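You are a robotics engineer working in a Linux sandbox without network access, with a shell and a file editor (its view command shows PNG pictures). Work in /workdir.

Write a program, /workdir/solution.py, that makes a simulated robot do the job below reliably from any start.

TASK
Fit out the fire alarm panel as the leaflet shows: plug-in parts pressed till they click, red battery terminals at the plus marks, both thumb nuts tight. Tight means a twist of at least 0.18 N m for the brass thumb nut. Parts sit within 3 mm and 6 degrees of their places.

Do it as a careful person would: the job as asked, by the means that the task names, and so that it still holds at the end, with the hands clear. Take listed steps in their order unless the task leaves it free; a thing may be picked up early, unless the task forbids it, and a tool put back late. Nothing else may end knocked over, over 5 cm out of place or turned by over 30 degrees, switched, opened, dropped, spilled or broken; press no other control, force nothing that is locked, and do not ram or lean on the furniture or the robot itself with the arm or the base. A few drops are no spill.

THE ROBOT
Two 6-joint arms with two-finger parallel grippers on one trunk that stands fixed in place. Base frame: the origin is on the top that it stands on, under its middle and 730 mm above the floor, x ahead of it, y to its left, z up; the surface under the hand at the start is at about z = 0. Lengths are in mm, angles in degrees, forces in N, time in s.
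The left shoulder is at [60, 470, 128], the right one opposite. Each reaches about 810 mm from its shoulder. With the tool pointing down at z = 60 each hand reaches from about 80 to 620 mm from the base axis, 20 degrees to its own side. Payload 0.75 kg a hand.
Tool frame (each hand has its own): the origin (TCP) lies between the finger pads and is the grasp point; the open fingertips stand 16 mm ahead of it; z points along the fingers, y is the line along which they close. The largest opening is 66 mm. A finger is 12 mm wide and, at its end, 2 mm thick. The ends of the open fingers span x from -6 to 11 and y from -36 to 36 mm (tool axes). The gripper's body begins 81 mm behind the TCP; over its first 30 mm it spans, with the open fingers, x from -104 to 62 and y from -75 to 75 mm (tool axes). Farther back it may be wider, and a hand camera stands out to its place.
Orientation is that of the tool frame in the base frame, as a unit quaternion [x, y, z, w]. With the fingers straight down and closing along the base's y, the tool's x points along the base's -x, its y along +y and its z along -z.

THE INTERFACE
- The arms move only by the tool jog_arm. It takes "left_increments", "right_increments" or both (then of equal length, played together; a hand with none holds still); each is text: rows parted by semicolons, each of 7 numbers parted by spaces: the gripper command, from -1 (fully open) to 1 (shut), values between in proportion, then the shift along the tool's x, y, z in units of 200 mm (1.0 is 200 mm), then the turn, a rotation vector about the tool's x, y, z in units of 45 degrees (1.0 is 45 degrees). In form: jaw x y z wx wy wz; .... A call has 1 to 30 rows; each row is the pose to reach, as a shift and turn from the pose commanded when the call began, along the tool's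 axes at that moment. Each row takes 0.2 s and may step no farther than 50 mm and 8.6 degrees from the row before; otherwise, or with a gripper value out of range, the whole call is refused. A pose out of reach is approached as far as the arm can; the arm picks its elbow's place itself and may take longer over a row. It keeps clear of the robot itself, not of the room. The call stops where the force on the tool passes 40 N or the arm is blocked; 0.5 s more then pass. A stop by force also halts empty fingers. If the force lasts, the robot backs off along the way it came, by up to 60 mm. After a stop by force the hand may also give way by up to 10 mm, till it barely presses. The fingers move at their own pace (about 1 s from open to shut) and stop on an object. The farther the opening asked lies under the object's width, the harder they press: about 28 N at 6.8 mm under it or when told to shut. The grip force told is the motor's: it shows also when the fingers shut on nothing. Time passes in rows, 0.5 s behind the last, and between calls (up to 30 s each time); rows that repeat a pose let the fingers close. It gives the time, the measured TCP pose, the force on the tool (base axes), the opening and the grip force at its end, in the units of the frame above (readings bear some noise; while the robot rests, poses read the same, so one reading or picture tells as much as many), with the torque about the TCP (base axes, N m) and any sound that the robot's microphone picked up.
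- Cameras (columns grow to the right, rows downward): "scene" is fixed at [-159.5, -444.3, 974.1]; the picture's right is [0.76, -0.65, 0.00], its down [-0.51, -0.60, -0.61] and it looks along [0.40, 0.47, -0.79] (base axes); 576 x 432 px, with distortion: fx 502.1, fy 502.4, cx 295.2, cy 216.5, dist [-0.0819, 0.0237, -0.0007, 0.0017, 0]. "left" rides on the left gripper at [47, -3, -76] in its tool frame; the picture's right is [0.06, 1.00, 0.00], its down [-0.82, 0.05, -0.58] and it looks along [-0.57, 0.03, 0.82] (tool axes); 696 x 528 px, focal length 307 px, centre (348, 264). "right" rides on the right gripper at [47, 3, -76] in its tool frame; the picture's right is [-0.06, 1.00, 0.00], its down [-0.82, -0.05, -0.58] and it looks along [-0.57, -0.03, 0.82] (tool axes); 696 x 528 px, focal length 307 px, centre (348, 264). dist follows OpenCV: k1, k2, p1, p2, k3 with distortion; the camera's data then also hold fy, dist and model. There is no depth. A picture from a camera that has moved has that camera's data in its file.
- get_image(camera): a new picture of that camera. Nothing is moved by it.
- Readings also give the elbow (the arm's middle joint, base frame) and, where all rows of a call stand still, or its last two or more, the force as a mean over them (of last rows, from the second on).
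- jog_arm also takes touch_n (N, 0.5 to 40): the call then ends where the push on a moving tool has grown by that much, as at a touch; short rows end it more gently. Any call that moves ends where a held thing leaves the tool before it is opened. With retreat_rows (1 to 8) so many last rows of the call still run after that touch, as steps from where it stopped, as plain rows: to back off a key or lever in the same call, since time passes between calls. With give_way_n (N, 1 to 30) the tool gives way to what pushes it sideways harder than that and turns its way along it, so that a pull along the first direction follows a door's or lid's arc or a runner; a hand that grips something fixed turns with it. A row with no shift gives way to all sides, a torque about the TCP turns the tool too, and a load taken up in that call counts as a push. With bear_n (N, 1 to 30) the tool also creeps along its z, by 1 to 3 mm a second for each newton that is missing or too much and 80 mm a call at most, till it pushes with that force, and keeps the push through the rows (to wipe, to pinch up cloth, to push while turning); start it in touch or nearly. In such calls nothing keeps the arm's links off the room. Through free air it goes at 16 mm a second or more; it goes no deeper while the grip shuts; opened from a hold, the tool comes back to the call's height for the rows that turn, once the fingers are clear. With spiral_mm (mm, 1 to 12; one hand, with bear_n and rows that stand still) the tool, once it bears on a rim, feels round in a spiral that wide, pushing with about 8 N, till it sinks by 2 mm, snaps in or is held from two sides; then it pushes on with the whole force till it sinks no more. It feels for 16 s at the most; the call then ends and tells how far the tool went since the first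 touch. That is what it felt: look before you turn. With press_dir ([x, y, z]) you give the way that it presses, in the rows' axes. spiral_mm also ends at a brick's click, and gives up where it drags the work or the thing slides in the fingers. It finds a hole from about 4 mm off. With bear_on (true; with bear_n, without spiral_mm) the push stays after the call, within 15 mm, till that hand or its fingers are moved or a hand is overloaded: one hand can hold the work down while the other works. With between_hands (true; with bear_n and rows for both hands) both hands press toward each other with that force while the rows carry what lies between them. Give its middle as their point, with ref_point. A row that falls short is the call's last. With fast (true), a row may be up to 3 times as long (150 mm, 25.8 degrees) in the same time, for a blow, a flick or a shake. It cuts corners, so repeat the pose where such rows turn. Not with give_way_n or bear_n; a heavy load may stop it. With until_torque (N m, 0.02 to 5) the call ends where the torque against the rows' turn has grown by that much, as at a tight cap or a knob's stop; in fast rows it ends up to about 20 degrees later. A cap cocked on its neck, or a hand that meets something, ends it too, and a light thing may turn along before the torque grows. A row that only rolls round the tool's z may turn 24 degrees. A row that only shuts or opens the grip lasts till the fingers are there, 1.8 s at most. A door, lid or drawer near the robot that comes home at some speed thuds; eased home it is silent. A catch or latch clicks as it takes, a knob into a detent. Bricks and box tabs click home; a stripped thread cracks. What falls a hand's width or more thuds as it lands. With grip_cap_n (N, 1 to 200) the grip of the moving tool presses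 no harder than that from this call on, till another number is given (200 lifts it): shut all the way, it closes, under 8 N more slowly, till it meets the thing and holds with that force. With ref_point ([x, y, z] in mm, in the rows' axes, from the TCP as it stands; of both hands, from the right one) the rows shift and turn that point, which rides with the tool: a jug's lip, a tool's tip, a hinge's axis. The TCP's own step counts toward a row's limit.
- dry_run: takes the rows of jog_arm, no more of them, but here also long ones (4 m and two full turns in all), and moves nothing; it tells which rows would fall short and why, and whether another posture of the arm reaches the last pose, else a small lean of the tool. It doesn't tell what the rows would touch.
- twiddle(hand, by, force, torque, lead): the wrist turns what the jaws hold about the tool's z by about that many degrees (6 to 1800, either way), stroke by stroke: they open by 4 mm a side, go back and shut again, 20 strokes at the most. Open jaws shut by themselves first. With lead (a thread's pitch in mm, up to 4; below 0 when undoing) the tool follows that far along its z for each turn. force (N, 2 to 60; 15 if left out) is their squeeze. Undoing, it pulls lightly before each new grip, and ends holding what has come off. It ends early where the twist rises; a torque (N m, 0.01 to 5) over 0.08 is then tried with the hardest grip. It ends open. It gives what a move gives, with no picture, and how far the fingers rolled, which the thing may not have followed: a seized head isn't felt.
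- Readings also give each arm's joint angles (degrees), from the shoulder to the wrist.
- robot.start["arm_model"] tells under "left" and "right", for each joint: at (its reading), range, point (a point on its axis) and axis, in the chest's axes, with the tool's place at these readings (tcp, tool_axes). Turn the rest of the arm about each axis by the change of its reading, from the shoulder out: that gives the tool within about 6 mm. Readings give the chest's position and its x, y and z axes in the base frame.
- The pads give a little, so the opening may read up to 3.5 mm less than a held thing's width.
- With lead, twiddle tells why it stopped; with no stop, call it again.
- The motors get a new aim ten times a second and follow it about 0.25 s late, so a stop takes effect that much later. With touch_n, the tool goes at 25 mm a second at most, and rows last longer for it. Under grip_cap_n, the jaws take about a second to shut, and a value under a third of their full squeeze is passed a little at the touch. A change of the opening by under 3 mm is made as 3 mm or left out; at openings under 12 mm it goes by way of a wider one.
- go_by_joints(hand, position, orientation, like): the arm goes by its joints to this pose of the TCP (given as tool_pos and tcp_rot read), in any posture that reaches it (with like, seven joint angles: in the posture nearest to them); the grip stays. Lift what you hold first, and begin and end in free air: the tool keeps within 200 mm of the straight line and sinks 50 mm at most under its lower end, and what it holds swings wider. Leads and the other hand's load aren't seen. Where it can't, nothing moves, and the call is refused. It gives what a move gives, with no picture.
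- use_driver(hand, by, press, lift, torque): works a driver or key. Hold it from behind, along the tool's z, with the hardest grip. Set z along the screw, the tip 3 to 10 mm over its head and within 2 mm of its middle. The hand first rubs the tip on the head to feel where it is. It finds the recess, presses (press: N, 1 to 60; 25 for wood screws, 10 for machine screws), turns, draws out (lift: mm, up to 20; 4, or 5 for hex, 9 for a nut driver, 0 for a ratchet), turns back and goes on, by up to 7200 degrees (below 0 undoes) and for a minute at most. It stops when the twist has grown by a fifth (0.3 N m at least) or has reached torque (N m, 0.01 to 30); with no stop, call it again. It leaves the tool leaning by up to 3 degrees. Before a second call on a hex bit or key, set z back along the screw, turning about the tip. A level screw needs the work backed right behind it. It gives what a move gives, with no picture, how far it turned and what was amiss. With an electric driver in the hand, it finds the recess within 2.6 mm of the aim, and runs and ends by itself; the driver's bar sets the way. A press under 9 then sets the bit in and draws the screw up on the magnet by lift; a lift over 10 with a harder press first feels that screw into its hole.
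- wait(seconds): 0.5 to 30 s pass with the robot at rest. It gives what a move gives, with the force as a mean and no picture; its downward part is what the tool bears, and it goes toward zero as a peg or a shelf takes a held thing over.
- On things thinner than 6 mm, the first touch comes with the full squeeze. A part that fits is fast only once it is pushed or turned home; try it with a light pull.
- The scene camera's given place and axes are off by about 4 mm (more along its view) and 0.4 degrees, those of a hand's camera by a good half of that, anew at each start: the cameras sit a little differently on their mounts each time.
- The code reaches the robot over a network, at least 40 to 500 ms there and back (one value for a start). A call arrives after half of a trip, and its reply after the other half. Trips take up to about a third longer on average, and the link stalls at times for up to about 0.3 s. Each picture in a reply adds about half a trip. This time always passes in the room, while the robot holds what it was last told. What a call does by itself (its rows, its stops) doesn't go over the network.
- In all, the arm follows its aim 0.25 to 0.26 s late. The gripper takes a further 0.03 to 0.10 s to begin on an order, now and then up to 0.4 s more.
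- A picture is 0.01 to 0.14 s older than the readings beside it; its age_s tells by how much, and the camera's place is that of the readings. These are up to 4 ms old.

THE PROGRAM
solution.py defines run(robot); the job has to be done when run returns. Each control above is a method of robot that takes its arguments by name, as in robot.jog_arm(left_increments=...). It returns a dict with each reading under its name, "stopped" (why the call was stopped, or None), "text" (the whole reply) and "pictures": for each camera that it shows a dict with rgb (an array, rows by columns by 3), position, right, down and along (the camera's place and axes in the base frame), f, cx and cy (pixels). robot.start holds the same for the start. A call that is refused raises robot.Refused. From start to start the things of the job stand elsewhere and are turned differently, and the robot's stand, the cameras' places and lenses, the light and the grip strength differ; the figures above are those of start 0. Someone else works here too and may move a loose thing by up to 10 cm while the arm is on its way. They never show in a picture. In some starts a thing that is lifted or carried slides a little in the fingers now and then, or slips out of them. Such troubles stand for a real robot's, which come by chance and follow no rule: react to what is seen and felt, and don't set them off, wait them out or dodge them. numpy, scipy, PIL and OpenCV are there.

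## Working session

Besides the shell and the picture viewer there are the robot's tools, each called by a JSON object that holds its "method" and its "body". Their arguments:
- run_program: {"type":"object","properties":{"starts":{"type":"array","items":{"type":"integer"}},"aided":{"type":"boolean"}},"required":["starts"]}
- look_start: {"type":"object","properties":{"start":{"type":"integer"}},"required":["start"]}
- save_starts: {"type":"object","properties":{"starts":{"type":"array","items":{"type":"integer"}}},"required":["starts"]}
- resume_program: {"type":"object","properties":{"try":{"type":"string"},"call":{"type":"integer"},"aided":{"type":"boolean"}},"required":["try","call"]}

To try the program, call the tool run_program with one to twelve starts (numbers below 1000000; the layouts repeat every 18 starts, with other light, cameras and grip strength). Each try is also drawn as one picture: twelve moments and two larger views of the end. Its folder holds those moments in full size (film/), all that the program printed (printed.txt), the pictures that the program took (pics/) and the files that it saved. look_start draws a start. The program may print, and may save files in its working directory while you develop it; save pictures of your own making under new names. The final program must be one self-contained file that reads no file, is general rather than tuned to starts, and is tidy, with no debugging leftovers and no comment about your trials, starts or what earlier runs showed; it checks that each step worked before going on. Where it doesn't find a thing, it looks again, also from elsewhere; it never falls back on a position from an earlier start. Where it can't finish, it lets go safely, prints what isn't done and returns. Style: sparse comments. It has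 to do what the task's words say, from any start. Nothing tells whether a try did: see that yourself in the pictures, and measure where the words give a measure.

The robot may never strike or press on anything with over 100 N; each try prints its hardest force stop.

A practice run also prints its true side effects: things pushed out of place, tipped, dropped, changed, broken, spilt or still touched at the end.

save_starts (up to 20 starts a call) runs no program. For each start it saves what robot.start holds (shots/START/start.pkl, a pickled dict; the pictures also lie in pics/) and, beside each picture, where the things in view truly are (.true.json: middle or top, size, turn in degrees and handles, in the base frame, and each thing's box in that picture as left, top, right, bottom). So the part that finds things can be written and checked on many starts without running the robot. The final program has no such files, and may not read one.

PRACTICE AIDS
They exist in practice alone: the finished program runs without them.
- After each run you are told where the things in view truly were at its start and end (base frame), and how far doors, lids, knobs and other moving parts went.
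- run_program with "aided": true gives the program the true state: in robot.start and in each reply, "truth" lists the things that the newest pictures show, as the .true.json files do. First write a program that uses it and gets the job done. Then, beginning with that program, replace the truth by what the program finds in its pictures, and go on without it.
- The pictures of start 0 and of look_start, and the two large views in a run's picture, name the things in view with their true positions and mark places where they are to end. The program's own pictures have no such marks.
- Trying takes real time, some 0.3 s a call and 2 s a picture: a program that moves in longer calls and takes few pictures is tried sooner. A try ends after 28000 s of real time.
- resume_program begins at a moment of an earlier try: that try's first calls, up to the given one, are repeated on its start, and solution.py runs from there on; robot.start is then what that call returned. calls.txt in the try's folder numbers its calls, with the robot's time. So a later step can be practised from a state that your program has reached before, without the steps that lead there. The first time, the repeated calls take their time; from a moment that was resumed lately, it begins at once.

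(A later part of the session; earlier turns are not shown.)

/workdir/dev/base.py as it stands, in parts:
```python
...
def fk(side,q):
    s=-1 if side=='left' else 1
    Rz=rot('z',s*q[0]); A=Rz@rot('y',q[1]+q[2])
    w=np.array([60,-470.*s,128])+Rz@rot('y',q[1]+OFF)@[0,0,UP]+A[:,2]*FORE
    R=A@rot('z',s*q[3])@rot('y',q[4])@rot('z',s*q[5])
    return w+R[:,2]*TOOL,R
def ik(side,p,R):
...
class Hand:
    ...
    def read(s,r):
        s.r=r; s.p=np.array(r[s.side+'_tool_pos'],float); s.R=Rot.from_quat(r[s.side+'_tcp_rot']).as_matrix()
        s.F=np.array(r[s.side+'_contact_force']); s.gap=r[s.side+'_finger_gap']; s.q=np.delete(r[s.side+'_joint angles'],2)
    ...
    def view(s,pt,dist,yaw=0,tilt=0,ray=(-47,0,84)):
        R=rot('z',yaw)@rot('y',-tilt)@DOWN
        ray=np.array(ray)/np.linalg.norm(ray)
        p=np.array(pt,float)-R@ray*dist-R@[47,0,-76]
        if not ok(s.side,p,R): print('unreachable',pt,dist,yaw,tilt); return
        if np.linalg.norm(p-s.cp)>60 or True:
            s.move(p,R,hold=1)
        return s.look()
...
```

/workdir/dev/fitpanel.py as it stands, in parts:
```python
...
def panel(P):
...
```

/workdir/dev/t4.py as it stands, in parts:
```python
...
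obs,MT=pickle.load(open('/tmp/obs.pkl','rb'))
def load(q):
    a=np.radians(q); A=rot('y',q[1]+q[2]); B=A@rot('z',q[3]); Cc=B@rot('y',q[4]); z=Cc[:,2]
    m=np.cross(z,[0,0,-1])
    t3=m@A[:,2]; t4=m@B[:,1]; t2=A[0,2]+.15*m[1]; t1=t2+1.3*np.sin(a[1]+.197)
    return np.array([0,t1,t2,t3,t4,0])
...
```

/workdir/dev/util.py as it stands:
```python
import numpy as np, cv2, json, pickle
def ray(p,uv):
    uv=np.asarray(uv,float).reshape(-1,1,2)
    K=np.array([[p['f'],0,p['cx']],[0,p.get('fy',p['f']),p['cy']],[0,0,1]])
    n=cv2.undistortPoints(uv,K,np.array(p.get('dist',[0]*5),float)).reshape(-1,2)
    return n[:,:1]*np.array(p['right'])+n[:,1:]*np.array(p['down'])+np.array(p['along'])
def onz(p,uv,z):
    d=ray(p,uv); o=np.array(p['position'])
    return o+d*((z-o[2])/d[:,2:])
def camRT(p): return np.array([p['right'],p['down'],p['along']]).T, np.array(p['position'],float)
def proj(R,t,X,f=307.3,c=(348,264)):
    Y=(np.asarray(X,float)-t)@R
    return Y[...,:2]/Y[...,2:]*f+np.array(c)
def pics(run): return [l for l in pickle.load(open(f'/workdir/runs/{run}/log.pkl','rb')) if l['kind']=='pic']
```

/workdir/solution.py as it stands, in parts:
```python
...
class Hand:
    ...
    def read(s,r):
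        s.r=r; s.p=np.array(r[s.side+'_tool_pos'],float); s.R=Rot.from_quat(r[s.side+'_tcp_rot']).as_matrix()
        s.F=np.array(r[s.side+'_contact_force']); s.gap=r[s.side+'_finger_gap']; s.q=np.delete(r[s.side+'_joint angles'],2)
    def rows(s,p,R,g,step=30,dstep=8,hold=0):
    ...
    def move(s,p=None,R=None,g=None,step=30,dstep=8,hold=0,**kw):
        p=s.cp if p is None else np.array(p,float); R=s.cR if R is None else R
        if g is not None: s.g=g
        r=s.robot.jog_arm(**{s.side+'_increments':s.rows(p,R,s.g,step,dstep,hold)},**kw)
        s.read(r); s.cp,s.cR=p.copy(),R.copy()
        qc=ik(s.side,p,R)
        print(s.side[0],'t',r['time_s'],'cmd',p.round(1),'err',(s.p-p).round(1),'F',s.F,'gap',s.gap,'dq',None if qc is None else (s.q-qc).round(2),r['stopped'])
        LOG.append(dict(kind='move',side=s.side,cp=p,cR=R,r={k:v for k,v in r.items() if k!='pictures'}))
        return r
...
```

View /tmp/a.png

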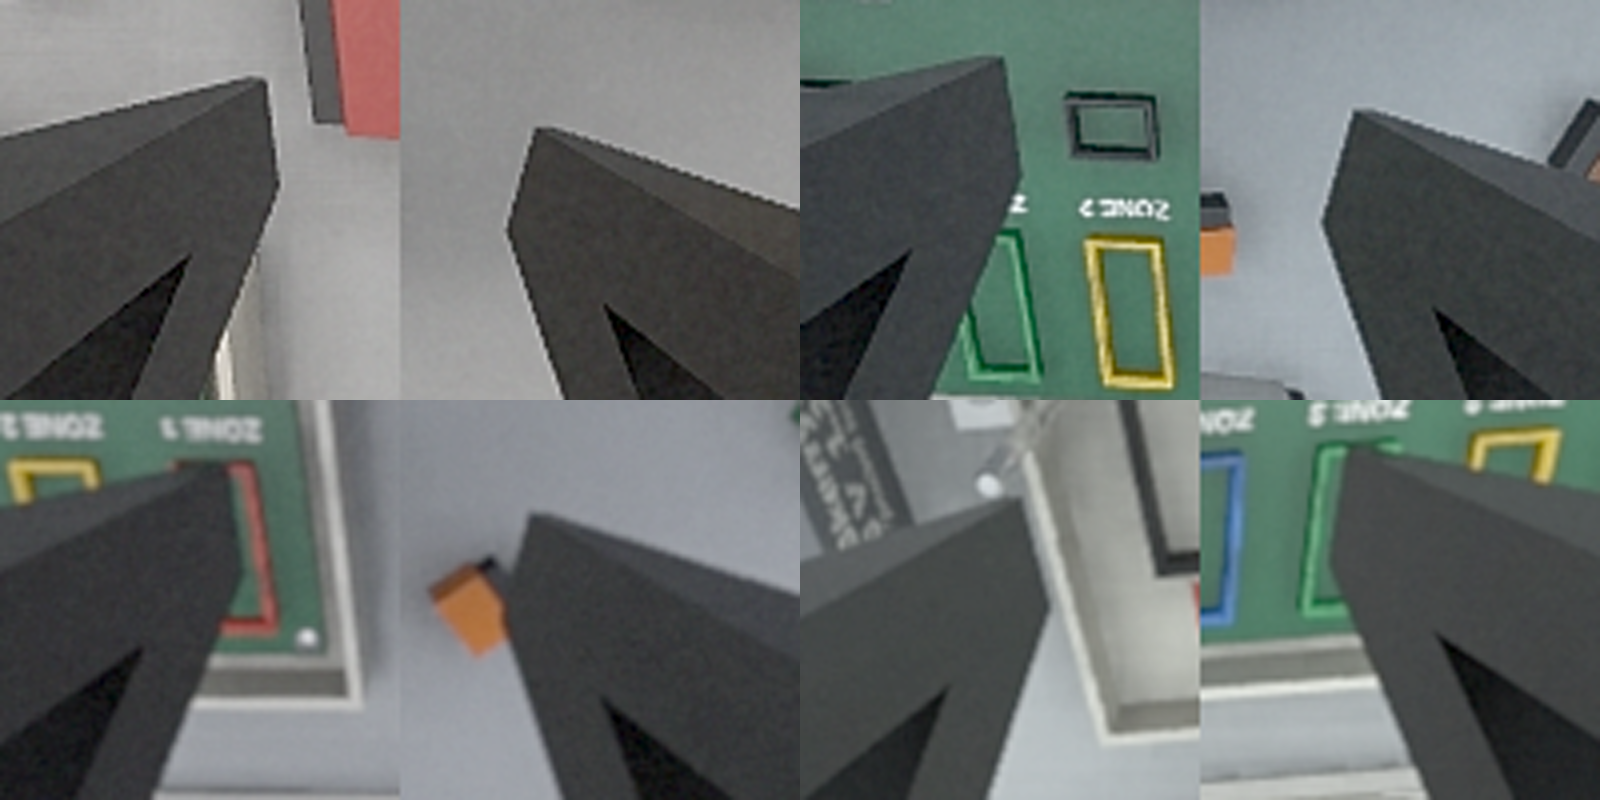

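```bash
cd /workdir/dev; cat > t5.py <<'E'
from fitpanel import *
from base import fk,ik,rot
exec(open('t4.py').read().split('def cam')[0])
rows=[]
for run in ('004_start0','005_start0'):
  for s in ('left','right'):
    M=[l for l in pickle.load(open(f'/workdir/runs/{run}/log.pkl','rb')) if l['kind']=='move' and l['side']==s]
    for a,b in zip(M,M[1:]):
        qc=ik(s,b['cp'],b['cR']); q=np.delete(b['r'][s+'_joint angles'],2); q0=np.delete(a['r'][s+'_joint angles'],2)
        w=Rot.from_matrix(a['cR'].T@b['cR']).as_rotvec(); qp=ik(s,b['cp']*.8+a['cp']*.2,a['cR']@Rot.from_rotvec(w*.8).as_matrix())
        if qc is None or qp is None: continue
        sg=np.where((abs(q-q0)>.5)&(np.sign(qc-qp)==np.sign(q-q0)),np.sign(q-q0),0)
        rows.append((q-qc,sg,load(q),s=='left'))
dq,sg,ld,lf=map(np.array,zip(*rows))
for j in range(6):
  for side in (True,False):
    k=(sg[:,j]!=0)&(lf==side); A=np.c_[np.ones(k.sum()),ld[k,j],-sg[k,j],-sg[k,j]*abs(ld[k,j])]
    x=np.linalg.lstsq(A,dq[k,j],rcond=1e-6)[0]; print(j,side,k.sum(),x,np.std(dq[k,j]-A@x).round(2),ld[k,j].min().round(2),ld[k,j].max().round(2))
for i in range(0,18,3):
    d=pickle.load(open(f'/workdir/shots/{i}/start.pkl','rb'))
    for s in('left','right'):
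        Rt=np.array(d['arm_model'][s]['tool_axes']).T; R,t=camRT(d['pictures'][s]); tcp=np.array(d['arm_model'][s]['tcp'])
        p,Rf=fk(s,np.delete(d['arm_model'][s]['at'],2))
        print(i,s,Rt.T@(t-d[s+'_tool_pos']),Rt.T@(t-tcp-[0,0,128]),p-tcp-[0,0,128],Rot.from_matrix(Rf.T@Rt).as_rotvec(degrees=True),Rot.from_matrix(MT[s][0].T@Rt.T@R).as_rotvec(degrees=True))
E
python3 t5.py
```

```text
0 True 66 [0.04 0.   0.11 0.  ] 0.16 0.0 0.0
0 False 25 [0.17 0.   0.07 0.  ] 0.14 0.0 0.0
1 True 59 [-0.53  0.69  0.2   0.34] 0.21 0.53 2.04
1 False 34 [-0.51  0.81  0.8  -0.01] 0.24 0.74 2.19
2 True 68 [-1.07  1.   -0.32  0.81] 0.38 0.82 1.08
2 False 38 [ 3.23 -3.35  2.95 -2.53] 0.44 0.86 1.06
3 True 54 [-0.38 -0.31  0.11  0.39] 0.15 -0.59 0.6
3 False 19 [-0.8   0.8   0.08  0.12] 0.23 -0.13 0.42
4 True 67 [ 0.02 -0.6   0.24  0.04] 0.32 -0.49 0.42
4 False 37 [ 0.1   0.55  0.26 -0.5 ] 0.23 -0.28 0.42
5 True 65 [0.05 0.   0.17 0.  ] 0.28 0.0 0.0
5 False 36 [0.24 0.   0.28 0.  ] 0.26 0.0 0.0
0 left [ 46.63  -3.07 -75.73] [ 46.73  -3.27 -75.73] [ 0.3 -0.2  0. ] [-0.   -0.05 -0.05] [-0.   -0.01  0.  ]
0 right [ 47.14   3.33 -74.79] [ 47.14   3.33 -74.69] [ 0.33  0.   -0.01] [ 0.   -0.06  0.04] [ 0.02  0.05 -0.01]
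3 left [ 47.99  -3.1  -75.67] [ 48.2   -2.8  -75.86] [ 0.24 -0.25 -0.05] [-0.   -0.04 -0.04] [-0.05 -0.1   0.04]
3 right [ 46.44   2.48 -74.7 ] [ 46.44   2.48 -74.6 ] [ 0.19  0.28 -0.23] [-0.   -0.05  0.05] [-0.05 -0.07  0.02]
6 left [ 46.    -3.03 -75.96] [ 46.1   -3.03 -75.76] [ 0.39 -0.04  0.1 ] [ 0.01 -0.04 -0.05] [-0.04 -0.01  0.03]
6 right [ 47.1    2.94 -74.67] [ 47.2    2.94 -74.67] [ 0.34 -0.01  0.04] [ 0.   -0.05  0.05] [-0.04  0.04  0.02]
9 left [ 47.13  -1.91 -76.16] [ 47.13  -1.91 -76.06] [ 0.28 -0.28  0.01] [-0.01 -0.04 -0.05] [ 0.    0.   -0.05]
9 right [ 47.19   2.39 -74.36] [ 47.19   2.59 -74.47] [ 0.11  0.3  -0.16] [ 0.   -0.04  0.05] [-0.01  0.04 -0.05]
12 left [ 46.46  -3.86 -75.85] [ 46.56  -3.75 -75.95] [ 0.3  -0.17  0.01] [ 0.   -0.04 -0.04] [ 0.06 -0.06 -0.02]
12 right [ 46.83   3.34 -74.4 ] [ 46.93   3.34 -74.39] [ 0.11  0.35 -0.12] [ 0.   -0.05  0.05] [ 0.04 -0.03 -0.02]
15 left [ 45.94  -3.25 -75.99] [ 46.04  -3.35 -75.89] [ 0.21 -0.36 -0.07] [ 0.   -0.04 -0.05] [-0.05 -0.05 -0.03]
15 right [ 47.33   3.45 -74.18] [ 47.33   3.44 -74.28] [ 0.15  0.33 -0.31] [-0.01 -0.05  0.05] [-0.06 -0.   -0.03]
```

```bash
mkdir -p /workdir/src; cd /workdir/src; cat > 00_geometry.py <<'E'
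"""Fits out the fire alarm panel. Lengths in mm, angles in degrees, poses as 4x4 matrices."""
import itertools
import os, pickle  # DBG

import cv2
import numpy as np
from scipy.spatial.transform import Rotation

np.set_printoptions(suppress=True, linewidth=200, precision=2)  # DBG
DBG = dict(file=None, pics=[], time=0.0, calls=0)  # DBG
def log(*a):  # DBG
    if DBG['file']: print('%.0f/%d' % (DBG['time'], DBG['calls']), *a, file=DBG['file'], flush=True)  # DBG


class Trouble(Exception):
    """A step went wrong and has to be tried again."""


# ---------------------------------------------------------------- geometry

def pose(axes=np.eye(3), place=(0, 0, 0)):
    T = np.eye(4)
    T[:3, :3], T[:3, 3] = axes, place
    return T


def shift(x=0.0, y=0.0, z=0.0):
    return pose(place=(x, y, z))


def turn(axis, angle):
    i, j = {'x': (1, 2), 'y': (2, 0), 'z': (0, 1)}[axis]
    T = np.eye(4)
    T[i, i] = T[j, j] = np.cos(np.radians(angle))
    T[j, i] = np.sin(np.radians(angle))
    T[i, j] = -T[j, i]
    return T


def inv(T):
    return pose(T[:3, :3].T, -T[:3, :3].T @ T[:3, 3])


def carry(T, points):
    return np.asarray(points, float) @ T[:3, :3].T + T[:3, 3]


def nudge(T, twist):
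    """Shifts a pose and turns it about its own origin, both in the outer axes."""
    return pose(Rotation.from_rotvec(twist[3:], degrees=True).as_matrix() @ T[:3, :3], T[:3, 3] + twist[:3])


def offset(A, B):
    """The twist that nudges B into A."""
    return np.r_[A[:3, 3] - B[:3, 3], Rotation.from_matrix(A[:3, :3] @ B[:3, :3].T).as_rotvec(degrees=True)]


def size(v):
    return float(np.linalg.norm(v))


def unit(v):
    return v / (np.linalg.norm(v, axis=-1, keepdims=True) + 1e-12)


def heading(v):
    return float(np.degrees(np.arctan2(v[1], v[0])))


def wrap(angle, period=360):
    return (angle + period / 2) % period - period / 2


DOWN = turn('y', 180)


def pointing(place, yaw=0.0, lean=0.0):
    """A tool pose, fingers down; the camera faces along yaw, and lean swings the fingers that way."""
    return shift(*place) @ turn('z', yaw) @ turn('y', -lean) @ DOWN


def rectangle(x, y, a, b):
    return np.array([x, y]) + np.array([[-a, -b], [a, -b], [a, b], [-a, b]]) / 2


def circle(x, y, diameter, sides=16):
    a = np.arange(sides) * 2 * np.pi / sides
    return np.array([x, y]) + np.c_[np.cos(a), np.sin(a)] * diameter / 2


class Solid:
    """A convex body between two rings of corners."""

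    def __init__(self, low, high, colour):
        self.low, self.high, self.colour = low, high, colour
        self.corners = np.r_[low, high]
        cap = np.cross(high[1] - high[0], high[2] - high[1])
        normals = unit(np.r_[np.cross(np.roll(low, -1, 0) - low, high - low), [cap, cap]])
        anchors = np.r_[low, high[:1], low[:1]]
        self.normals = normals * np.sign(((anchors - self.corners.mean(0)) * normals).sum(1))[:, None]
        self.levels = (self.normals * anchors).sum(1)
        self.edges = np.stack([np.r_[high, low, low], np.r_[np.roll(high, -1, 0), np.roll(low, -1, 0), high]], 1)

    def moved(self, T):
        return Solid(carry(T, self.low), carry(T, self.high), self.colour)

    def depth(self, points):
        """How far points lie inside (negative outside)."""
        return (self.levels - points @ self.normals.T).min(-1)


def prism(outline, z0, z1, colour=(0, 0, 0)):
    ones = np.ones(len(outline))
    return Solid(np.c_[outline, z0 * ones], np.c_[outline, z1 * ones], colour)


def frame(x, y, a, b, wall, z0, z1, colour):
    sides = [rectangle(x + s * (a + wall) / 2, y, wall, b + 2 * wall) for s in (-1, 1)]
    sides += [rectangle(x, y + s * (b + wall) / 2, a, wall) for s in (-1, 1)]
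    return [prism(side, z0, z1, colour) for side in sides]


def ring(x, y, inner, outer, z0, z1, colour, sides=12):
    a, b = circle(x, y, inner, sides), circle(x, y, outer, sides)
    return [prism(np.array([a[i - 1], b[i - 1], b[i], a[i]]), z0, z1, colour) for i in range(sides)]


E
cat > 20_edges.py <<'E'
# ---------------------------------------------------------------- fitting models to pictures

class View:
    """A hand camera's picture, with the pose that it is believed to have."""

    def __init__(self, picture, camera, mount, gap):
        self.camera, self.mount, self.gap = camera, mount, gap
        self.f, self.centre = picture['f'], np.array([picture['cx'], picture['cy']], float)
        self.image = picture['rgb'].astype(np.float32)
        self.height, self.width = self.image.shape[:2]
        self.free = ~self.covered([solid.moved(camera @ inv(mount)) for solid in finger_solids(gap)], 4, True)

    def project(self, points):
        seen = carry(inv(self.camera), points)
        return seen[..., :2] / np.maximum(seen[..., 2:], 1.0) * self.f + self.centre

    def rays(self, pixels):
        flat = (np.asarray(pixels, float) - self.centre) / self.f
        return np.concatenate([flat, np.ones_like(flat[..., :1])], -1) @ self.camera[:3, :3].T

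    def at_height(self, pixels, z):
        rays = self.rays(pixels)
        return self.camera[:3, 3] + rays * (z - self.camera[2, 3]) / np.minimum(rays[..., 2:], -1e-3)

    def shows(self, points, margin=5):
        uv = self.project(points)
        inside = ((uv >= margin) & (uv < np.array([self.width, self.height]) - margin)).all(-1)
        inside &= carry(inv(self.camera), points)[..., 2] > 15
        cell = np.where(inside[..., None], uv, 0).astype(int)
        return inside & self.free[cell[..., 1], cell[..., 0]]

    def covered(self, solids, grow=0, to_bottom=False):
        mask = np.zeros((self.height, self.width), np.uint8)
        for solid in solids:
            if carry(inv(self.camera), solid.corners)[:, 2].max() < 15:
                continue
            uv = np.clip(self.project(solid.corners), -4000, 4000)
            if to_bottom:
                uv = np.r_[uv, np.c_[uv[len(uv) // 2:, 0], np.full(len(uv) // 2, self.height)]]
            cv2.fillConvexPoly(mask, cv2.convexHull(np.round(uv).astype(np.int32)), 1)
        return cv2.dilate(mask, np.ones((2 * grow + 1,) * 2, np.uint8)) > 0

    def sample(self, pixels, image=None):
        grid = np.asarray(pixels, np.float32).reshape(len(pixels), -1, 2)
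        values = cv2.remap(self.image if image is None else image, grid, None, cv2.INTER_LINEAR,
                           borderMode=cv2.BORDER_REPLICATE)
        return values.reshape(*np.shape(pixels)[:-1], -1)


class Model:
    """Solids whose edges can be looked for in a picture."""

    def __init__(self, solids):
        self.solids = solids
        counts = [len(s.levels) for s in solids]
        self.first = np.cumsum([0] + counts[:-1])
        self.owner = np.repeat(np.arange(len(solids)), counts)
        self.normals = np.vstack([s.normals for s in solids]).astype(np.float32)
        self.levels = np.concatenate([s.levels for s in solids]).astype(np.float32)
        self.colours = np.array([s.colour for s in solids], float)[self.owner]
        self.edges = np.vstack([s.edges for s in solids])
        self.edge_owner = np.repeat(np.arange(len(solids)), [len(s.edges) for s in solids])
        self.corners = np.vstack([s.corners for s in solids])

    def cast(self, view, T, pixels):
        """The solid (or -1), the face and the depth seen at these pixels."""
        slope = (view.rays(pixels) @ T[:3, :3]).astype(np.float32) @ self.normals.T
        slope[np.abs(slope) < 1e-9] = 1e-9
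        reach = (self.levels - self.normals @ carry(inv(T), view.camera[:3, 3]).astype(np.float32)) / slope
        entries = np.where(slope < 0, reach, -1e9)
        enter = np.maximum.reduceat(entries, self.first, 1)
        leave = np.minimum.reduceat(np.where(slope > 0, reach, 1e9), self.first, 1)
        enter = np.where((enter < leave) & (enter > 0), enter, 1e9)
        solid, depth = enter.argmin(1), enter.min(1)
        face = np.where(self.owner == solid[:, None], entries, -2e9).argmax(1)
        return np.where(depth < 1e8, solid, -1), face, depth

    def marks(self, view, T, spacing, ground=TABLE):
        """Visible points on the edges: place, normal in the picture, colour step, solids on both sides."""
        start, along = self.edges[:, 0], self.edges[:, 1] - self.edges[:, 0]
        ends = np.clip(view.project(carry(T, self.edges)), -700, 1400)
        length = np.linalg.norm(ends[:, 1] - ends[:, 0], axis=1)
        count = np.maximum(np.round(length / spacing), length > spacing / 2).astype(int)
        edge = np.repeat(np.arange(len(count)), count)
        part = (np.arange(len(edge)) - np.repeat(np.cumsum(count) - count, count) + 0.5) / count[edge]
        points = start[edge] + along[edge] * part[:, None]
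        keep = view.shows(carry(T, points))
        points, edge = points[keep], edge[keep]
        uv = view.project(carry(T, points))
        normal = unit(view.project(carry(T, points + 0.01 * along[edge])) - uv)[:, ::-1] * [-1, 1]
        depth = carry(inv(view.camera) @ T, points)[:, 2]
        shades = self.colours * (0.58 + 0.42 * np.clip(self.normals @ T[2, :3], 0, 1))[:, None]
        own, clear, step, sides = False, True, 0, []
        for side in (-1, 1):
            solid, face, seen = self.cast(view, T, uv + 0.6 * side * normal)
            own = own | (solid == self.edge_owner[edge]) & (np.abs(seen - depth) < 3)
            clear = clear & (seen > depth - 3)
            step = step + side * np.where(solid[:, None] < 0, ground, shades[face])
            sides.append(solid)
        keep = own & clear & (np.linalg.norm(step, axis=1) > 9)
        return points[keep], normal[keep], step[keep], np.stack(sides, 1)[keep]


def find_edges(view, pixels, normals, steps, reach, signed):
    """The shift along each normal to the edge that fits the colour step best, and its weight."""
    run = np.arange(-reach - 1, reach + 1.01, 0.5)
    line = pixels[:, None] + normals[:, None] * run[:, None]
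    tangent = (normals[:, ::-1] * [1, -1])[:, None]
    profile = sum(view.sample(line + tangent * k) for k in (-1.5, 0, 1.5)) / 3
    change, run = profile[:, 3:] - profile[:, :-3], (run[3:] + run[:-3]) / 2
    gain = np.where(signed[:, None], (change * unit(steps)[:, None]).sum(2), np.linalg.norm(change, axis=2))
    peak = (gain[:, 1:-1] >= gain[:, 2:]) & (gain[:, 1:-1] > gain[:, :-2])
    score = np.where(peak, gain[:, 1:-1] * (1 - 0.5 * (run[1:-1] / reach) ** 2), -1)
    best, row = score.argmax(1) + 1, np.arange(len(pixels))
    a, b, c = gain[row, best - 1], gain[row, best], gain[row, best + 1]
    found = (score.max(1) > 3.5) & (b > 0.1 * np.linalg.norm(steps, axis=1))
    moves = run[best] + 0.5 * np.clip((a - c) / (2 * (a - 2 * b + c) - 1e-9), -0.5, 0.5)
    return moves, np.where(found, np.minimum(b / 25, 1), 0)


class Fit:
    """A model's pose refined on a picture's edges, under a Gaussian prior on its twist from the guess."""

    def __init__(self, model, view, guess, spread, reaches=(6, 4, 2.5, 2), spacing=5, ground=TABLE, choose=None):
        spread = np.asarray(spread, float)
        prior = np.linalg.inv(spread) if spread.ndim == 2 else np.diag(spread ** -2)
        self.pose, self.share, self.count, self.information, marked = guess, 0.0, 0, np.zeros((6, 6)), None
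        for reach in reaches:
            if marked is None or np.abs(offset(self.pose, marked) / [4, 4, 4, 2, 2, 2]).max() > 1:
                marked = self.pose
                points, normals, steps, sides = model.marks(view, marked, spacing, ground)
                use, signed = choose(points, steps, sides) if choose else (np.ones(len(points), bool),) * 2
                points, normals, steps, sides, signed = (a[use] for a in (points, normals, steps, sides, signed))
            if len(points) < 8:
                self.share, self.count = 0.0, 0
                return
            pixels = view.project(carry(self.pose, points))
            moves, strength = find_edges(view, pixels, normals, steps, reach, signed)
            goal = (pixels * normals).sum(1) + moves
            for softness in (1.0, 0.5, 0.33, 0.33):
                world = carry(self.pose, points)
                seen = carry(inv(view.camera), world)
                miss = goal - (view.project(world) * normals).sum(1)
                pull = np.c_[normals, -(normals * seen[:, :2]).sum(1) / seen[:, 2]] * view.f / seen[:, 2:]
                pull = pull @ view.camera[:3, :3].T
                J = np.c_[pull, np.radians(np.cross(world - self.pose[:3, 3], pull))]
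                weight = 2.5 * strength / (1 + (miss / (softness * reach)) ** 2) ** 2
                self.information = J.T @ (J * weight[:, None])
                wish = J.T @ (weight * miss) + prior @ offset(guess, self.pose)
                self.pose = nudge(self.pose, np.linalg.solve(self.information + prior, wish))
            self.points, self.sides, self.count = points, sides, len(points)
            self.matched = (strength > 0) & (np.abs(miss) < 1)
            self.share = float(self.matched.mean())


def best_of(model, view, guesses, reach, spacing=14):
    """Among poses, each slid over the picture by up to reach pixels, the one that lies best on edges."""
    soft = cv2.GaussianBlur(view.image, (0, 0), 1.5)
    slopes = np.concatenate([cv2.Sobel(soft, -1, 1, 0), cv2.Sobel(soft, -1, 0, 1)], 2) * view.free[..., None] / 8
    points, normals, steps, _ = model.marks(view, guesses[0], spacing)
    if len(points) < 20:
        return guesses[0]
    wanted = np.c_[unit(steps) * normals[:, :1], unit(steps) * normals[:, 1:]].astype(np.float32)
    slides = np.array(list(itertools.product(np.arange(-reach, reach + 1, 2), repeat=2)))
    found = []
    for guess in guesses:
        pixels = np.round(view.project(carry(guess, points))).astype(int)
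        cell = np.clip(pixels + slides[:, None], 0, [view.width - 1, view.height - 1])
        score = np.clip((slopes[cell[..., 1], cell[..., 0]] * wanted).sum(2), -6, 6).mean(1)
        found.append((score.max(), guess, slides[score.argmax()]))
    _, guess, slide = max(found, key=lambda item: item[0])
    middle = carry(guess, points).mean(0)
    return shift(*(view.at_height(view.project(middle) + slide, middle[2]) - middle)) @ guess


E
cd /workdir/dev; cat > fitfinger.py <<'E'
import sys; sys.path.insert(0,'/workdir/dev')
from util import pics,camRT
exec(open('/workdir/src/00_geometry.py').read()); TABLE=np.array([130.,130,130])
def finger_solids(gap): return []
exec(open('/workdir/src/20_edges.py').read())
obs,MT=pickle.load(open('/tmp/obs.pkl','rb'))
L=pics('005_start0')
def fingers(p,gap):
    out=[]
    for s in (-1,1):
        lo=np.c_[rectangle(0,0,1,1)*0,np.full(4,16.)]; hi=lo.copy(); hi[:,2]=-14
        for r,(x0,x1,y0,y1) in ((lo,p[:4]),(hi,p[4:8])):
            r[:,0]=[x0,x1,x1,x0]; r[:,1]=s*(gap/2+np.array([y0,y0,y1,y1]))
        out.append(Solid(lo,hi,(30,30,30)))
    return Model(out)
p=np.array([-5,6,0,2,-18,18,2,14,-4.9]); 
def mnt(p): return pose(MT['left'][0],np.array([46.7,-3.2,-75.7])+[2.63,-2.25,p[8]])
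def choose(P,st,sd): u=(sd.min(1)<0)&(P[:,2]>-9); return u,u
for r in (14,10,6,4,3,2,2):
    Js=[];rs=[];ws=[]
    for i in (11,12,13,14):
        l=L[i]; v=View(l['pic'],mnt(p),mnt(p),l['gap']); M=fingers(p,l['gap']); P,n,st,sd=M.marks(v,np.eye(4),3); u,_=choose(P,st,sd); P,n,st=P[u],n[u],st[u]
        A,B=M.edges[:,0],M.edges[:,1]; t=np.clip(((P[:,None]-A)*(B-A)).sum(2)/((B-A)**2).sum(1),0,1); e=np.linalg.norm(A+(B-A)*t[...,None]-P[:,None],axis=2).argmin(1); t=t[np.arange(len(e)),e]
        uv=v.project(P); off,w=find_edges(v,uv,n,st,r,np.ones(len(P),bool)); J=[]
        for k in range(9):
            q=p.copy(); q[k]+=.01; E=fingers(q,l['gap']).edges; v.camera=mnt(q); J.append(((v.project(E[e,0]+(E[e,1]-E[e,0])*t[:,None])-uv)*n).sum(1)/.01)
        Js.append(np.array(J).T); rs.append(off); ws.append(w)
    J,res,w=np.vstack(Js),np.concatenate(rs),np.concatenate(ws); d=np.zeros(9)
    for k in range(5):
        ww=w/(1+((res-J@d)/(r/2))**2)**2; d=np.linalg.solve(J.T@(J*ww[:,None])+np.diag([.1,.1,.1,.1,.1,.1,.1,.1,.1]),J.T@(ww*res))
    p=p+d; print(p,np.median(abs(res-J@d)),len(res))
out=[]
for i in (11,13):
    l=L[i]; v=View(l['pic'],mnt(p),mnt(p),l['gap']); im=(255*(l['pic']['rgb'][...,::-1]/255.)**.6).astype(np.uint8).copy()
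    for a,b in v.project(fingers(p,l['gap']).edges): cv2.line(im,tuple(a.round().astype(int)),tuple(b.round().astype(int)),(255,0,255),1)
    out.append(im[150:])
cv2.imwrite('/tmp/a.png',np.hstack(out))
E
python3 fitfinger.py
```

```text
[ -2.1    8.13   0.18   3.02 -14.83  13.55   3.65  17.24  -5.06] 0.6753652591688106 330
[ -2.47   7.51   0.14   2.1  -14.13  13.05   3.31  16.37  -5.41] 0.5807380548201422 484
[ -2.59   7.52   0.16   1.89 -13.79  12.98   3.26  16.4   -5.58] 0.5270976119590272 468
[ -2.69   7.48   0.18   1.88 -13.79  12.81   3.27  16.67  -5.71] 0.5097360928483495 465
[ -2.78   7.43   0.21   1.88 -13.8   12.72   3.28  16.75  -5.83] 0.482420114295837 464
[ -2.9    7.35   0.23   1.91 -13.72  12.57   3.27  16.96  -5.97] 0.42956717770123154 463
[ -2.9    7.34   0.23   1.91 -13.71  12.6    3.27  16.92  -5.97] 0.42198143984266584 462
```

View /tmp/a.png

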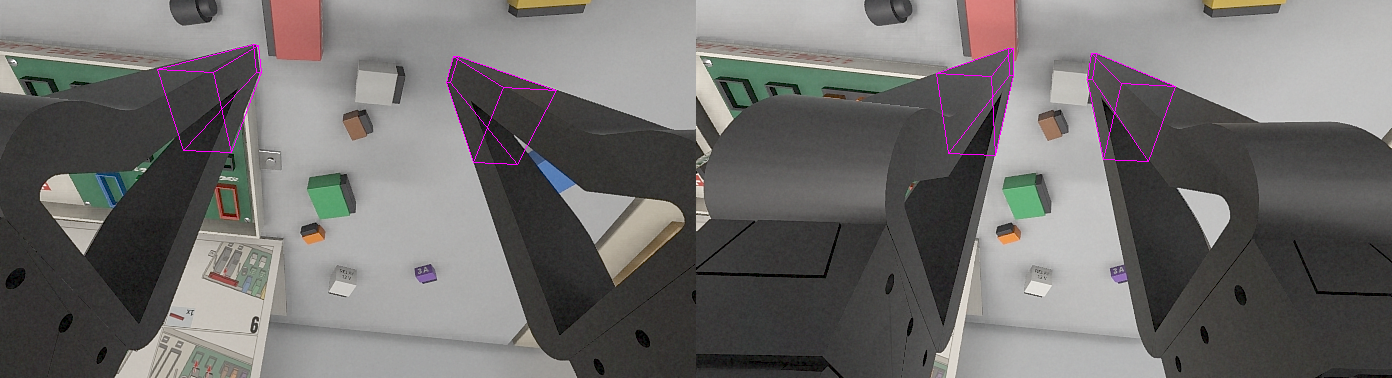

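```bash
cd /workdir/src; cat > 10_things.py <<'E'
# ---------------------------------------------------------------- the panel and the hand
# The work frame is the panel's: origin on the table under its middle, x toward the plus marks, z up.

TABLE = np.array([130.0, 130.0, 130.0])
BLACK = (30, 30, 30)
BOARD_TOP, BLOCK_TOP, FLOOR_TOP, RIM_TOP = 8.7, 14.2, 3.0, 20.7
ZONES = {'blue': (12, (30, 70, 160)), 'green': (52, (40, 135, 60)),
         'yellow': (92, (190, 145, 25)), 'red': (132, (160, 40, 35))}
FUSES = {'brown': (74, (120, 75, 55)), 'orange': (102, (205, 100, 35)), 'purple': (130, (100, 55, 155))}
RELAYS, BAYS, STUDS = (-13, 28), (-125, -80), (-156, -49)
STUD_TOP = 72.0


def panel_solids():
    solids = [prism(rectangle(0, 0, 194, 324), 0, FLOOR_TOP, (150, 145, 130)),
              prism(rectangle(0, 60, 179.6, 187.8), FLOOR_TOP, BOARD_TOP, (45, 90, 55)),
              prism(rectangle(-58, 102, 32.8, 78.6), BOARD_TOP, BLOCK_TOP, (52, 48, 50))]
    solids += frame(0, 0, 193.8, 323.8, 3.1, 0, RIM_TOP, (175, 170, 155))
    solids += ring(12, -20, 14.5, 21.7, BOARD_TOP, BLOCK_TOP, (180, 180, 175))
    for y, colour in ZONES.values():
        solids += frame(55, y, 43.7, 15.7, 2.4, BOARD_TOP, BLOCK_TOP, colour)
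        solids += frame(-2, y, 12.7, 18.7, 2.3, BOARD_TOP, BLOCK_TOP, BLACK)
    for y, colour in FUSES.values():
        solids += frame(-58, y, 20.6, 10.6, 2.4, BLOCK_TOP, BLOCK_TOP + 5.5, colour)
    for y in RELAYS:
        solids += frame(-58, y, 25.7, 18.7, 2.3, BOARD_TOP, BLOCK_TOP, BLACK)
    for y in BAYS:
        solids += frame(0, y, 98.6, 25.7, 2.8, FLOOR_TOP, BLOCK_TOP, BLACK)
        solids += [prism(rectangle(x, y, 17.7, 17.7), FLOOR_TOP, FLOOR_TOP + 0.1, colour)
                   for x, colour in ((68, (150, 40, 35)), (-68, (40, 40, 40)))]
    return solids


# A finger's cross-sections along the tool's z: z, x from, x to, inner face, outer face.
FINGER = [(16, -2.8, 7.4, 0.2, 1.9), (-14, -13.7, 12.6, 3.3, 16.9), (-33, -27, 24, 5, 24), (-52, -26, 24, 7, 25)]
TIP = np.array([2.3, 0.0, 16.0])


def finger_solids(gap, pieces=3):
    solids = []
    for side in (-1, 1):
        rings = [np.array([[x, side * (gap / 2 + y), z] for x, y in ((x0, y0), (x1, y0), (x1, y1), (x0, y1))], float)
                 for z, x0, x1, y0, y1 in FINGER]
        solids += [Solid(rings[i], rings[i + 1], BLACK) for i in range(pieces)]
    return solids


E
cat > 30_arm.py <<'E'
# ---------------------------------------------------------------- the arms

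UPPER_ARM, ELBOW_CRANK, FOREARM, HAND = 305.9, 11.27, 300.0, 199.7
JOINT_LOW = np.array([-120, -95, 19, -100, 12, -170.0])
JOINT_HIGH = np.array([120, 68, 168, 100, 122, 170.0])


def gravity_load(q):
    """Roughly how hard gravity turns each joint."""
    forearm = turn('y', q[1] + q[2])
    wrist = forearm @ turn('z', q[3])
    moment = np.cross((wrist @ turn('y', q[4]))[:3, 2], [0, 0, -1])
    elbow = forearm[0, 2] + 0.15 * moment[1]
    shoulder = elbow + 1.3 * np.sin(np.radians(q[1] + ELBOW_CRANK))
    return np.array([0, shoulder, elbow, moment @ forearm[:3, 2], moment @ wrist[:3, 1], 0])


class Arm:
    """One arm. Joint vectors are as read; `errors` (offsets, flex, camera mount) turn them into true poses."""

    def __init__(self, robot, side):
        self.robot, self.side, self.sign = robot, side, -1 if side == 'left' else 1
        model = robot.start['arm_model'][side]
        self.shoulder = np.array(robot.start['chest position']) + model['point'][1]
        self.errors, self.base = np.zeros(16), np.eye(4)
        self.slack, self.opening, self.q = np.zeros(6), 66.0, np.zeros(6)
        self.read(robot.start)
        tool = pose(np.array(model['tool_axes']).T, robot.start[side + '_tool_pos'])
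        self.stated_mount = inv(tool) @ self.stated_camera(robot.start['pictures'][side])

    def read(self, reply):
        side = self.side
        DBG['time'] = reply['time_s']; DBG['calls'] += 1  # DBG
        stated = pose(Rotation.from_quat(reply[side + '_tcp_rot']).as_matrix(), reply[side + '_tool_pos'])
        self.q = self.inverse(stated)
        self.gap, self.force = reply[side + '_finger_gap'], np.array(reply[side + '_contact_force'])
        self.text, self.stopped = reply['text'], reply['stopped']
        return reply

    @staticmethod
    def stated_camera(picture):
        axes = np.array([picture['right'], picture['down'], picture['along']]).T
        return pose(Rotation.from_matrix(axes).as_matrix(), picture['position'])

    def forward(self, q):
        elbow = shift(*self.shoulder) @ turn('z', self.sign * q[0]) @ turn('y', q[1] + ELBOW_CRANK) @ shift(z=UPPER_ARM)
        wrist = elbow @ turn('y', q[2] - ELBOW_CRANK) @ shift(z=FOREARM) @ turn('z', self.sign * q[3])
        return wrist @ turn('y', q[4]) @ turn('z', self.sign * q[5]) @ shift(z=HAND)

    def inverse(self, T):
        w = T[:3, 3] - HAND * T[:3, 2] - self.shoulder
        reach = np.clip(size(w), 10, UPPER_ARM + FOREARM - 1e-6)
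        bend = np.degrees(np.arccos((reach ** 2 - UPPER_ARM ** 2 - FOREARM ** 2) / (2 * UPPER_ARM * FOREARM)))
        lift = np.degrees(np.arctan2(size(w[:2]), w[2])
                          - np.arccos((reach ** 2 + UPPER_ARM ** 2 - FOREARM ** 2) / (2 * reach * UPPER_ARM)))
        M = (turn('z', heading(w)) @ turn('y', lift + bend)).T[:3, :3] @ T[:3, :3]
        return np.array([self.sign * heading(w), lift - ELBOW_CRANK, bend + ELBOW_CRANK, self.sign * heading(M[:, 2]),
                         np.degrees(np.arccos(np.clip(M[2, 2], -1, 1))), self.sign * heading([-M[2, 0], M[2, 1]])])

    @staticmethod
    def bend(q, errors):
        return errors[:6] + np.r_[0, errors[6:10], 0] * gravity_load(q)

    def tool(self, q=None):
        q = self.q if q is None else q
        return self.base @ self.forward(q + self.bend(q, self.errors))

    def mount(self):
        return nudge(self.stated_mount, self.errors[10:])

    def aim(self, T):
        q = self.inverse(inv(self.base) @ T)
        return q - self.bend(q - self.errors[:6], self.errors)

    def margin(self, T):
        """Degrees left to the nearest joint limit at this pose."""
        q = self.aim(T)
        return float(min((q - JOINT_LOW).min(), (JOINT_HIGH - q).min()))

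    def look(self):
        picture = self.robot.get_image(camera=self.side)['pictures'][self.side]
        DBG['calls'] += 1  # DBG
        q = self.inverse(self.stated_camera(picture) @ inv(self.stated_mount))
        view = View(picture, self.tool(q) @ self.mount(), self.mount(), self.gap)
        view.arm, view.q = self, q
        view.index = len(DBG['pics']); DBG['pics'].append(dict(pic=picture, side=self.side, q=q, gap=self.gap, camera=view.camera, mount=view.mount, base=self.base, time=DBG['time'], call=DBG['calls']))  # DBG
        return view

    def command(self, q, slack):
        """The pose to ask for so that the joints, which sag and stick, come to rest at q."""
        load = gravity_load(q)[1]
        sag = np.array([0, 0.75 * load - 0.5, 0, 0, 0, 0])
        friction = np.array([0.1, 0.25 + 0.27 * abs(load), 0.45, 0.15, 0.22, 0.17])
        return self.forward(q - sag + friction * slack)

    def jog(self, rows, **options):
        jaw = np.clip(1 - self.opening / 33, -1, 1)
        text = '; '.join(' '.join('%.5f' % v for v in (jaw, *row[:3] / 200, *row[3:] / 45)) for row in rows)
        return self.read(self.robot.jog_arm(**{self.side + '_increments': text}, **options))

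    def follow(self, stations, step=30.0, rest=0, **options):
        """Moves through joint vectors; tells whether nothing stopped the arm."""
        path, last = [], self.q
        for q in stations:
            change = offset(self.forward(q), self.forward(last))
            count = int(max(size(change[:3]) / step, size(change[3:]) / 6.5, np.abs(q - last).max() / 6.5)) + 1
            path += [last + (q - last) * k / count for k in range(1, count + 1)]
            last = q
        path += [last] * rest
        while path:
            origin, last, rows = inv(self.command(self.q, self.slack)), self.q, [np.zeros(6)]
            while path and len(rows) <= 30:
                slack = np.clip(self.slack + (path[0] - last) / 0.08, -1, 1)
                row = offset(origin @ self.command(path[0], slack), np.eye(4))
                stride = offset(nudge(np.eye(4), row), nudge(np.eye(4), rows[-1]))
                if size(stride[:3]) > 48 or size(stride[3:]) > 8.3:
                    path.insert(0, (last + path[0]) / 2)
                    continue
                if size(row[3:]) > 170:
                    break
                self.slack, last = slack, path.pop(0)
                rows.append(row)
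            self.jog(rows[1:], **options)
            if self.stopped:
                log('   stopped:', self.stopped)  # DBG
                return False
        return True

    def straight(self, start, goal):
        change = offset(goal, start)
        count = int(max(size(change[:3]) / 25, size(change[3:]) / 6)) + 1
        return [self.aim(nudge(start, change * k / count)) for k in range(1, count + 1)]

    def slide(self, goal, **options):
        return self.follow(self.straight(self.tool(), goal), **options)

    def settle(self, goal, mm=0.7, degrees=0.5, tries=4):
        """Corrects the pose in small moves till the readings agree with the goal."""
        for _ in range(tries):
            miss = offset(goal, self.tool())
            log('      settle', miss)  # DBG
            if size(miss[:3]) < mm and size(miss[3:]) < degrees:
                return True
            self.slide(goal)
        return False

    def set_jaws(self, opening, **options):
        self.opening = opening
        return self.jog([np.zeros(6)], **options)


class Calibration:
    """Finds where the panel stands and the arms' errors from the hand cameras' views of panel and fingers."""

    ARM_SPREAD = np.r_[2, 1.5, 1.5, 4, 2, 2, [0.4] * 4, 2.5, 2.5, 4, [0.3] * 3]
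    SPREAD = np.r_[60, 60, 2.5, 10, ARM_SPREAD, ARM_SPREAD]
    NOISE = np.r_[[0.45] * 3, [0.1] * 3]

    def __init__(self, arms):
        self.arms, self.sightings, self.mounts = arms, [], {}
        self.start_at(np.zeros(3), 0)

    def start_at(self, place, yaw):
        self.guess = np.r_[place[:2], 0, yaw, np.zeros(32)]
        self.values, self.covariance = self.guess.copy(), np.diag(self.SPREAD ** 2)
        self.publish()

    def columns(self, arm):
        return np.r_[0:4, np.arange(16) + 4 + 16 * self.arms.index(arm)]

    @staticmethod
    def base(values):
        return inv(shift(*values[:3]) @ turn('z', values[3]))

    def publish(self):
        for arm in self.arms:
            arm.base, arm.errors = self.base(self.values), self.values[self.columns(arm)[4:]]

    def camera(self, arm, q, own):
        return self.base(own) @ arm.forward(q + arm.bend(q, own[4:])) @ nudge(arm.stated_mount, own[14:])

    def linearised(self, arm, q):
        own = self.values[self.columns(arm)]
        camera, J = self.camera(arm, q, own), np.zeros((6, len(self.values)))
        for column, step in zip(self.columns(arm), np.eye(len(own)) * 0.01):
            J[:, column] = offset(self.camera(arm, q, own + step), camera) / 0.01
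        return camera, J

    @staticmethod
    def lever(camera):
        """Turns a twist about the camera into the same motion about the work frame's origin."""
        L = np.eye(6)
        L[:3, 3:] = np.radians(np.cross(camera[:3, 3], np.eye(3)).T)
        return L

    def spread(self, view):
        """The covariance of the panel's apparent pose in this view."""
        camera, J = self.linearised(view.arm, view.q)
        L = self.lever(camera)
        return L @ (J @ self.covariance @ J.T + np.diag(self.NOISE ** 2)) @ L.T

    def add_panel(self, view, fit):
        camera = inv(fit.pose) @ view.camera
        L = self.lever(view.camera)
        noise = np.linalg.inv(L.T @ fit.information @ L + 1e-4 * np.eye(6)) + np.diag(self.NOISE ** 2)
        self.sightings.append([view.arm, view.q, camera, np.linalg.inv(noise), None])
        self.solve()

    def add_fingers(self, arm, place):
        self.mounts[arm] = place - arm.stated_mount[:3, 3]
        self.solve()

    def solve(self):
        for _ in range(2):
            H = np.diag(self.SPREAD ** -2.0)
            wish = H @ self.guess
            for arm, place in self.mounts.items():
                columns, weight = self.columns(arm)[14:17], np.array([0.5, 0.3, 0.5]) ** -2
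                H[columns, columns] += weight
                wish[columns] += weight * place
            for sighting in self.sightings:
                arm, q, seen, weight, linear = sighting
                if linear is None or np.abs(linear[0] - self.values).max() > 0.5:
                    camera, J = self.linearised(arm, q)
                    linear = sighting[4] = self.values, J, offset(seen, camera) + J @ self.values
                H += linear[1].T @ weight @ linear[1]
                wish += linear[1].T @ weight @ linear[2]
            self.covariance = np.linalg.inv(H)
            self.values = self.covariance @ wish
        self.publish()


E
cat > 60_setup.py <<'E'
# ---------------------------------------------------------------- getting one's bearings

class Bench:
    """The two arms, and what they know of the panel and their own errors."""

    def __init__(self, robot):
        self.robot = robot
        self.arms = self.left, self.right = Arm(robot, 'left'), Arm(robot, 'right')
        self.calibration = Calibration(self.arms)
        self.panel = Model(panel_solids())

    def rest_pose(self, arm):
        return arm.base @ pointing((260, -arm.sign * 440, 210))

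    def measure_fingers(self, view):
        def outline(points, steps, sides):
            chosen = (sides.min(1) < 0) & (points[:, 2] > -9)
            return chosen, chosen

        model, tool = Model(finger_solids(view.gap, 1)), view.camera @ inv(view.mount)
        free, view.free = view.free, np.ones_like(view.free)
        guess = best_of(model, view, [tool @ shift(z=z) for z in (0, -4, 4)], 20, 4)
        fit = Fit(model, view, guess, [3, 3, 3, 0.05, 0.05, 0.05], (8, 5, 3, 2, 2), 3, choose=outline)
        view.free = free
        log('fingers', view.arm.side, fit.share, fit.count, (inv(fit.pose) @ view.camera)[:3, 3] - view.arm.stated_mount[:3, 3])  # DBG
        if fit.share > 0.6:
            self.calibration.add_fingers(view.arm, (inv(fit.pose) @ view.camera)[:3, 3])
        return fit.share > 0.6

    def board_in(self, view):
        """The middle and yaw of the green circuit board, and whether all of it shows."""
        rgb = cv2.GaussianBlur(view.image, (0, 0), 1.2) + 4
        green = (rgb[..., 1] > 1.3 * rgb[..., 0]) & (rgb[..., 1] > 1.1 * rgb[..., 2]) & view.free
        green = cv2.morphologyEx(green.astype(np.uint8), cv2.MORPH_CLOSE, np.ones((7, 7), np.uint8))
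        outlines = cv2.findContours(green, cv2.RETR_EXTERNAL, cv2.CHAIN_APPROX_NONE)[0]
        outlines = [view.at_height(o[:, 0], BOARD_TOP)[:, :2].astype(np.float32) for o in outlines]
        outlines = [o for o in outlines if 4000 < cv2.contourArea(o) < 50000 and np.abs(o).max() < 900]
        if not outlines:
            return None
        middle, sides, yaw = cv2.minAreaRect(max(outlines, key=cv2.contourArea))
        log('board', middle, sides, yaw)  # DBG
        return np.array([*middle, BOARD_TOP]), wrap(yaw, 90), 165 < min(sides) and max(sides) < 215

    def find_panel(self):
        arm = self.left
        spots = [np.array([x, y, 0.0]) for x, y in ((380, 100), (380, 250), (300, 0), (250, 200), (450, 0))]
        for _ in range(9):
            if not spots:
                break
            x, y, _ = spots.pop(0)
            goal = pointing((np.clip(x - 45, 200, 400), max(y, 60), 300), 0, -3)
            arm.follow([arm.aim(goal)])
            view = arm.look()
            board = self.board_in(view)
            if board is None:
                continue
            middle, yaw, whole = board
            if whole:
                guess = shift(*middle[:2]) @ turn('z', yaw) @ shift(y=-60)
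                tries = [guess @ shift(z=z) @ turn('z', a) for z in (0, -12, 12) for a in (0, -2, 2)]
                fit = Fit(self.panel, view, best_of(self.panel, view, tries, 14), [30, 30, 30, 5, 5, 5],
                          (10, 7, 5, 3, 2, 2), 8)
                log('first fit', fit.share, fit.count)  # DBG
                if fit.share > 0.55:
                    self.calibration.start_at(fit.pose[:3, 3], heading(fit.pose[:3, 0]))
                    view.camera = arm.base @ view.camera
                    fit.pose, fit.information = arm.base @ fit.pose, np.diag(1 / np.r_[[1.0] * 3, [0.3] * 3] ** 2)
                    self.calibration.add_panel(view, fit)
                    return
            if size(middle[:2] - [x, y]) > 15:
                spots.insert(0, middle)
        raise Trouble('the panel was not found')

    def sight_panel(self, view, model=None, choose=None):
        """Corrects the view's pose by the panel in it, and learns from that."""
        model, spread = model or self.panel, self.calibration.spread(view)
        guess, doubt = np.eye(4), np.sqrt(spread.diagonal())
        if doubt[:3].max() > 3.5:
            tries = [shift(z=z) @ turn('z', a) for z in (0, -7, 7) for a in (0, -2, 2, -4, 4)]
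            guess = best_of(model, view, tries, 44 if doubt[:3].max() > 9 else 16)
        reaches = (10, 7, 5, 3, 2, 2) if doubt[:3].max() > 3.5 else (5, 4, 3, 2, 2)
        fit = Fit(model, view, guess, 9 * spread, reaches, 8, choose=choose)
        log('   panel', view.index, view.arm.side, '%.2f' % fit.share, fit.count, 'doubt', doubt[:3], 'cam', offset(inv(fit.pose) @ view.camera, view.camera))  # DBG
        if fit.share < 0.55 or fit.count < 120:
            return False
        self.calibration.add_panel(view, fit)
        view.camera = inv(fit.pose) @ view.camera
        DBG['pics'][view.index]['seen'] = view.camera  # DBG
        return True

    def calibrate(self):
        self.right.follow([self.right.aim(self.rest_pose(self.right))])
        self.find_panel()
        for arm in self.arms:
            side = -arm.sign
            for x, y, z, yaw, lean in ((-20, 110, 190, 0, -15), (-30, 130, 150, -70, -30), (-40, 120, 140, 50, -35),
                                       (-130, 130, 130, -10, 25), (-30, 140, 130, -150, -20)):
                goal = pointing((x, side * y + 10, z), side * yaw, lean)
                while arm.margin(goal) < 2 and abs(goal[1, 3]) < 260:
                    goal = shift(-6, side * 10) @ goal
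                arm.follow([arm.aim(goal)])
                self.sight_panel(arm.look())
            arm.follow([arm.aim(self.rest_pose(arm))])
            self.measure_fingers(arm.look())
        log('calibration', self.calibration.values)  # DBG


E
cat > /workdir/dev/main_survey.py <<'E'
def run(robot):
    DBG['file']=open('log.txt','w')
    try:
        b=Bench(robot); b.calibrate()
        for arm,ys in ((b.left,(600,450,300,150)),(b.right,(-440,-290,-140))):
            for y in ys:
                g=arm.base@pointing((330,y,270),arm.sign*90,0); arm.follow([arm.aim(g)]); arm.settle(g); arm.look()
            arm.follow([arm.aim(b.rest_pose(arm))])
        DBG['cal']=b.calibration.values
        for p in DBG['pics']:
            a=b.left if p['side']=='left' else b.right; p['final']=a.tool(p['q'])@a.mount(); p['fmount']=a.mount(); p['fbase']=a.base
    finally:
        DBG.pop('file').close(); DBG['file']=None; pickle.dump(DBG,open('dbg.pkl','wb'))
E
cat > /workdir/dev/build.sh <<'E'
#!/bin/bash
# build.sh main.py  -> solution.py with debug lines
cat /workdir/src/*.py $1 > /workdir/solution.py; python3 -m py_compile /workdir/solution.py
E
chmod +x /workdir/dev/build.sh; cd /workdir; dev/build.sh dev/main_survey.py
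```

```text
(no output)
```

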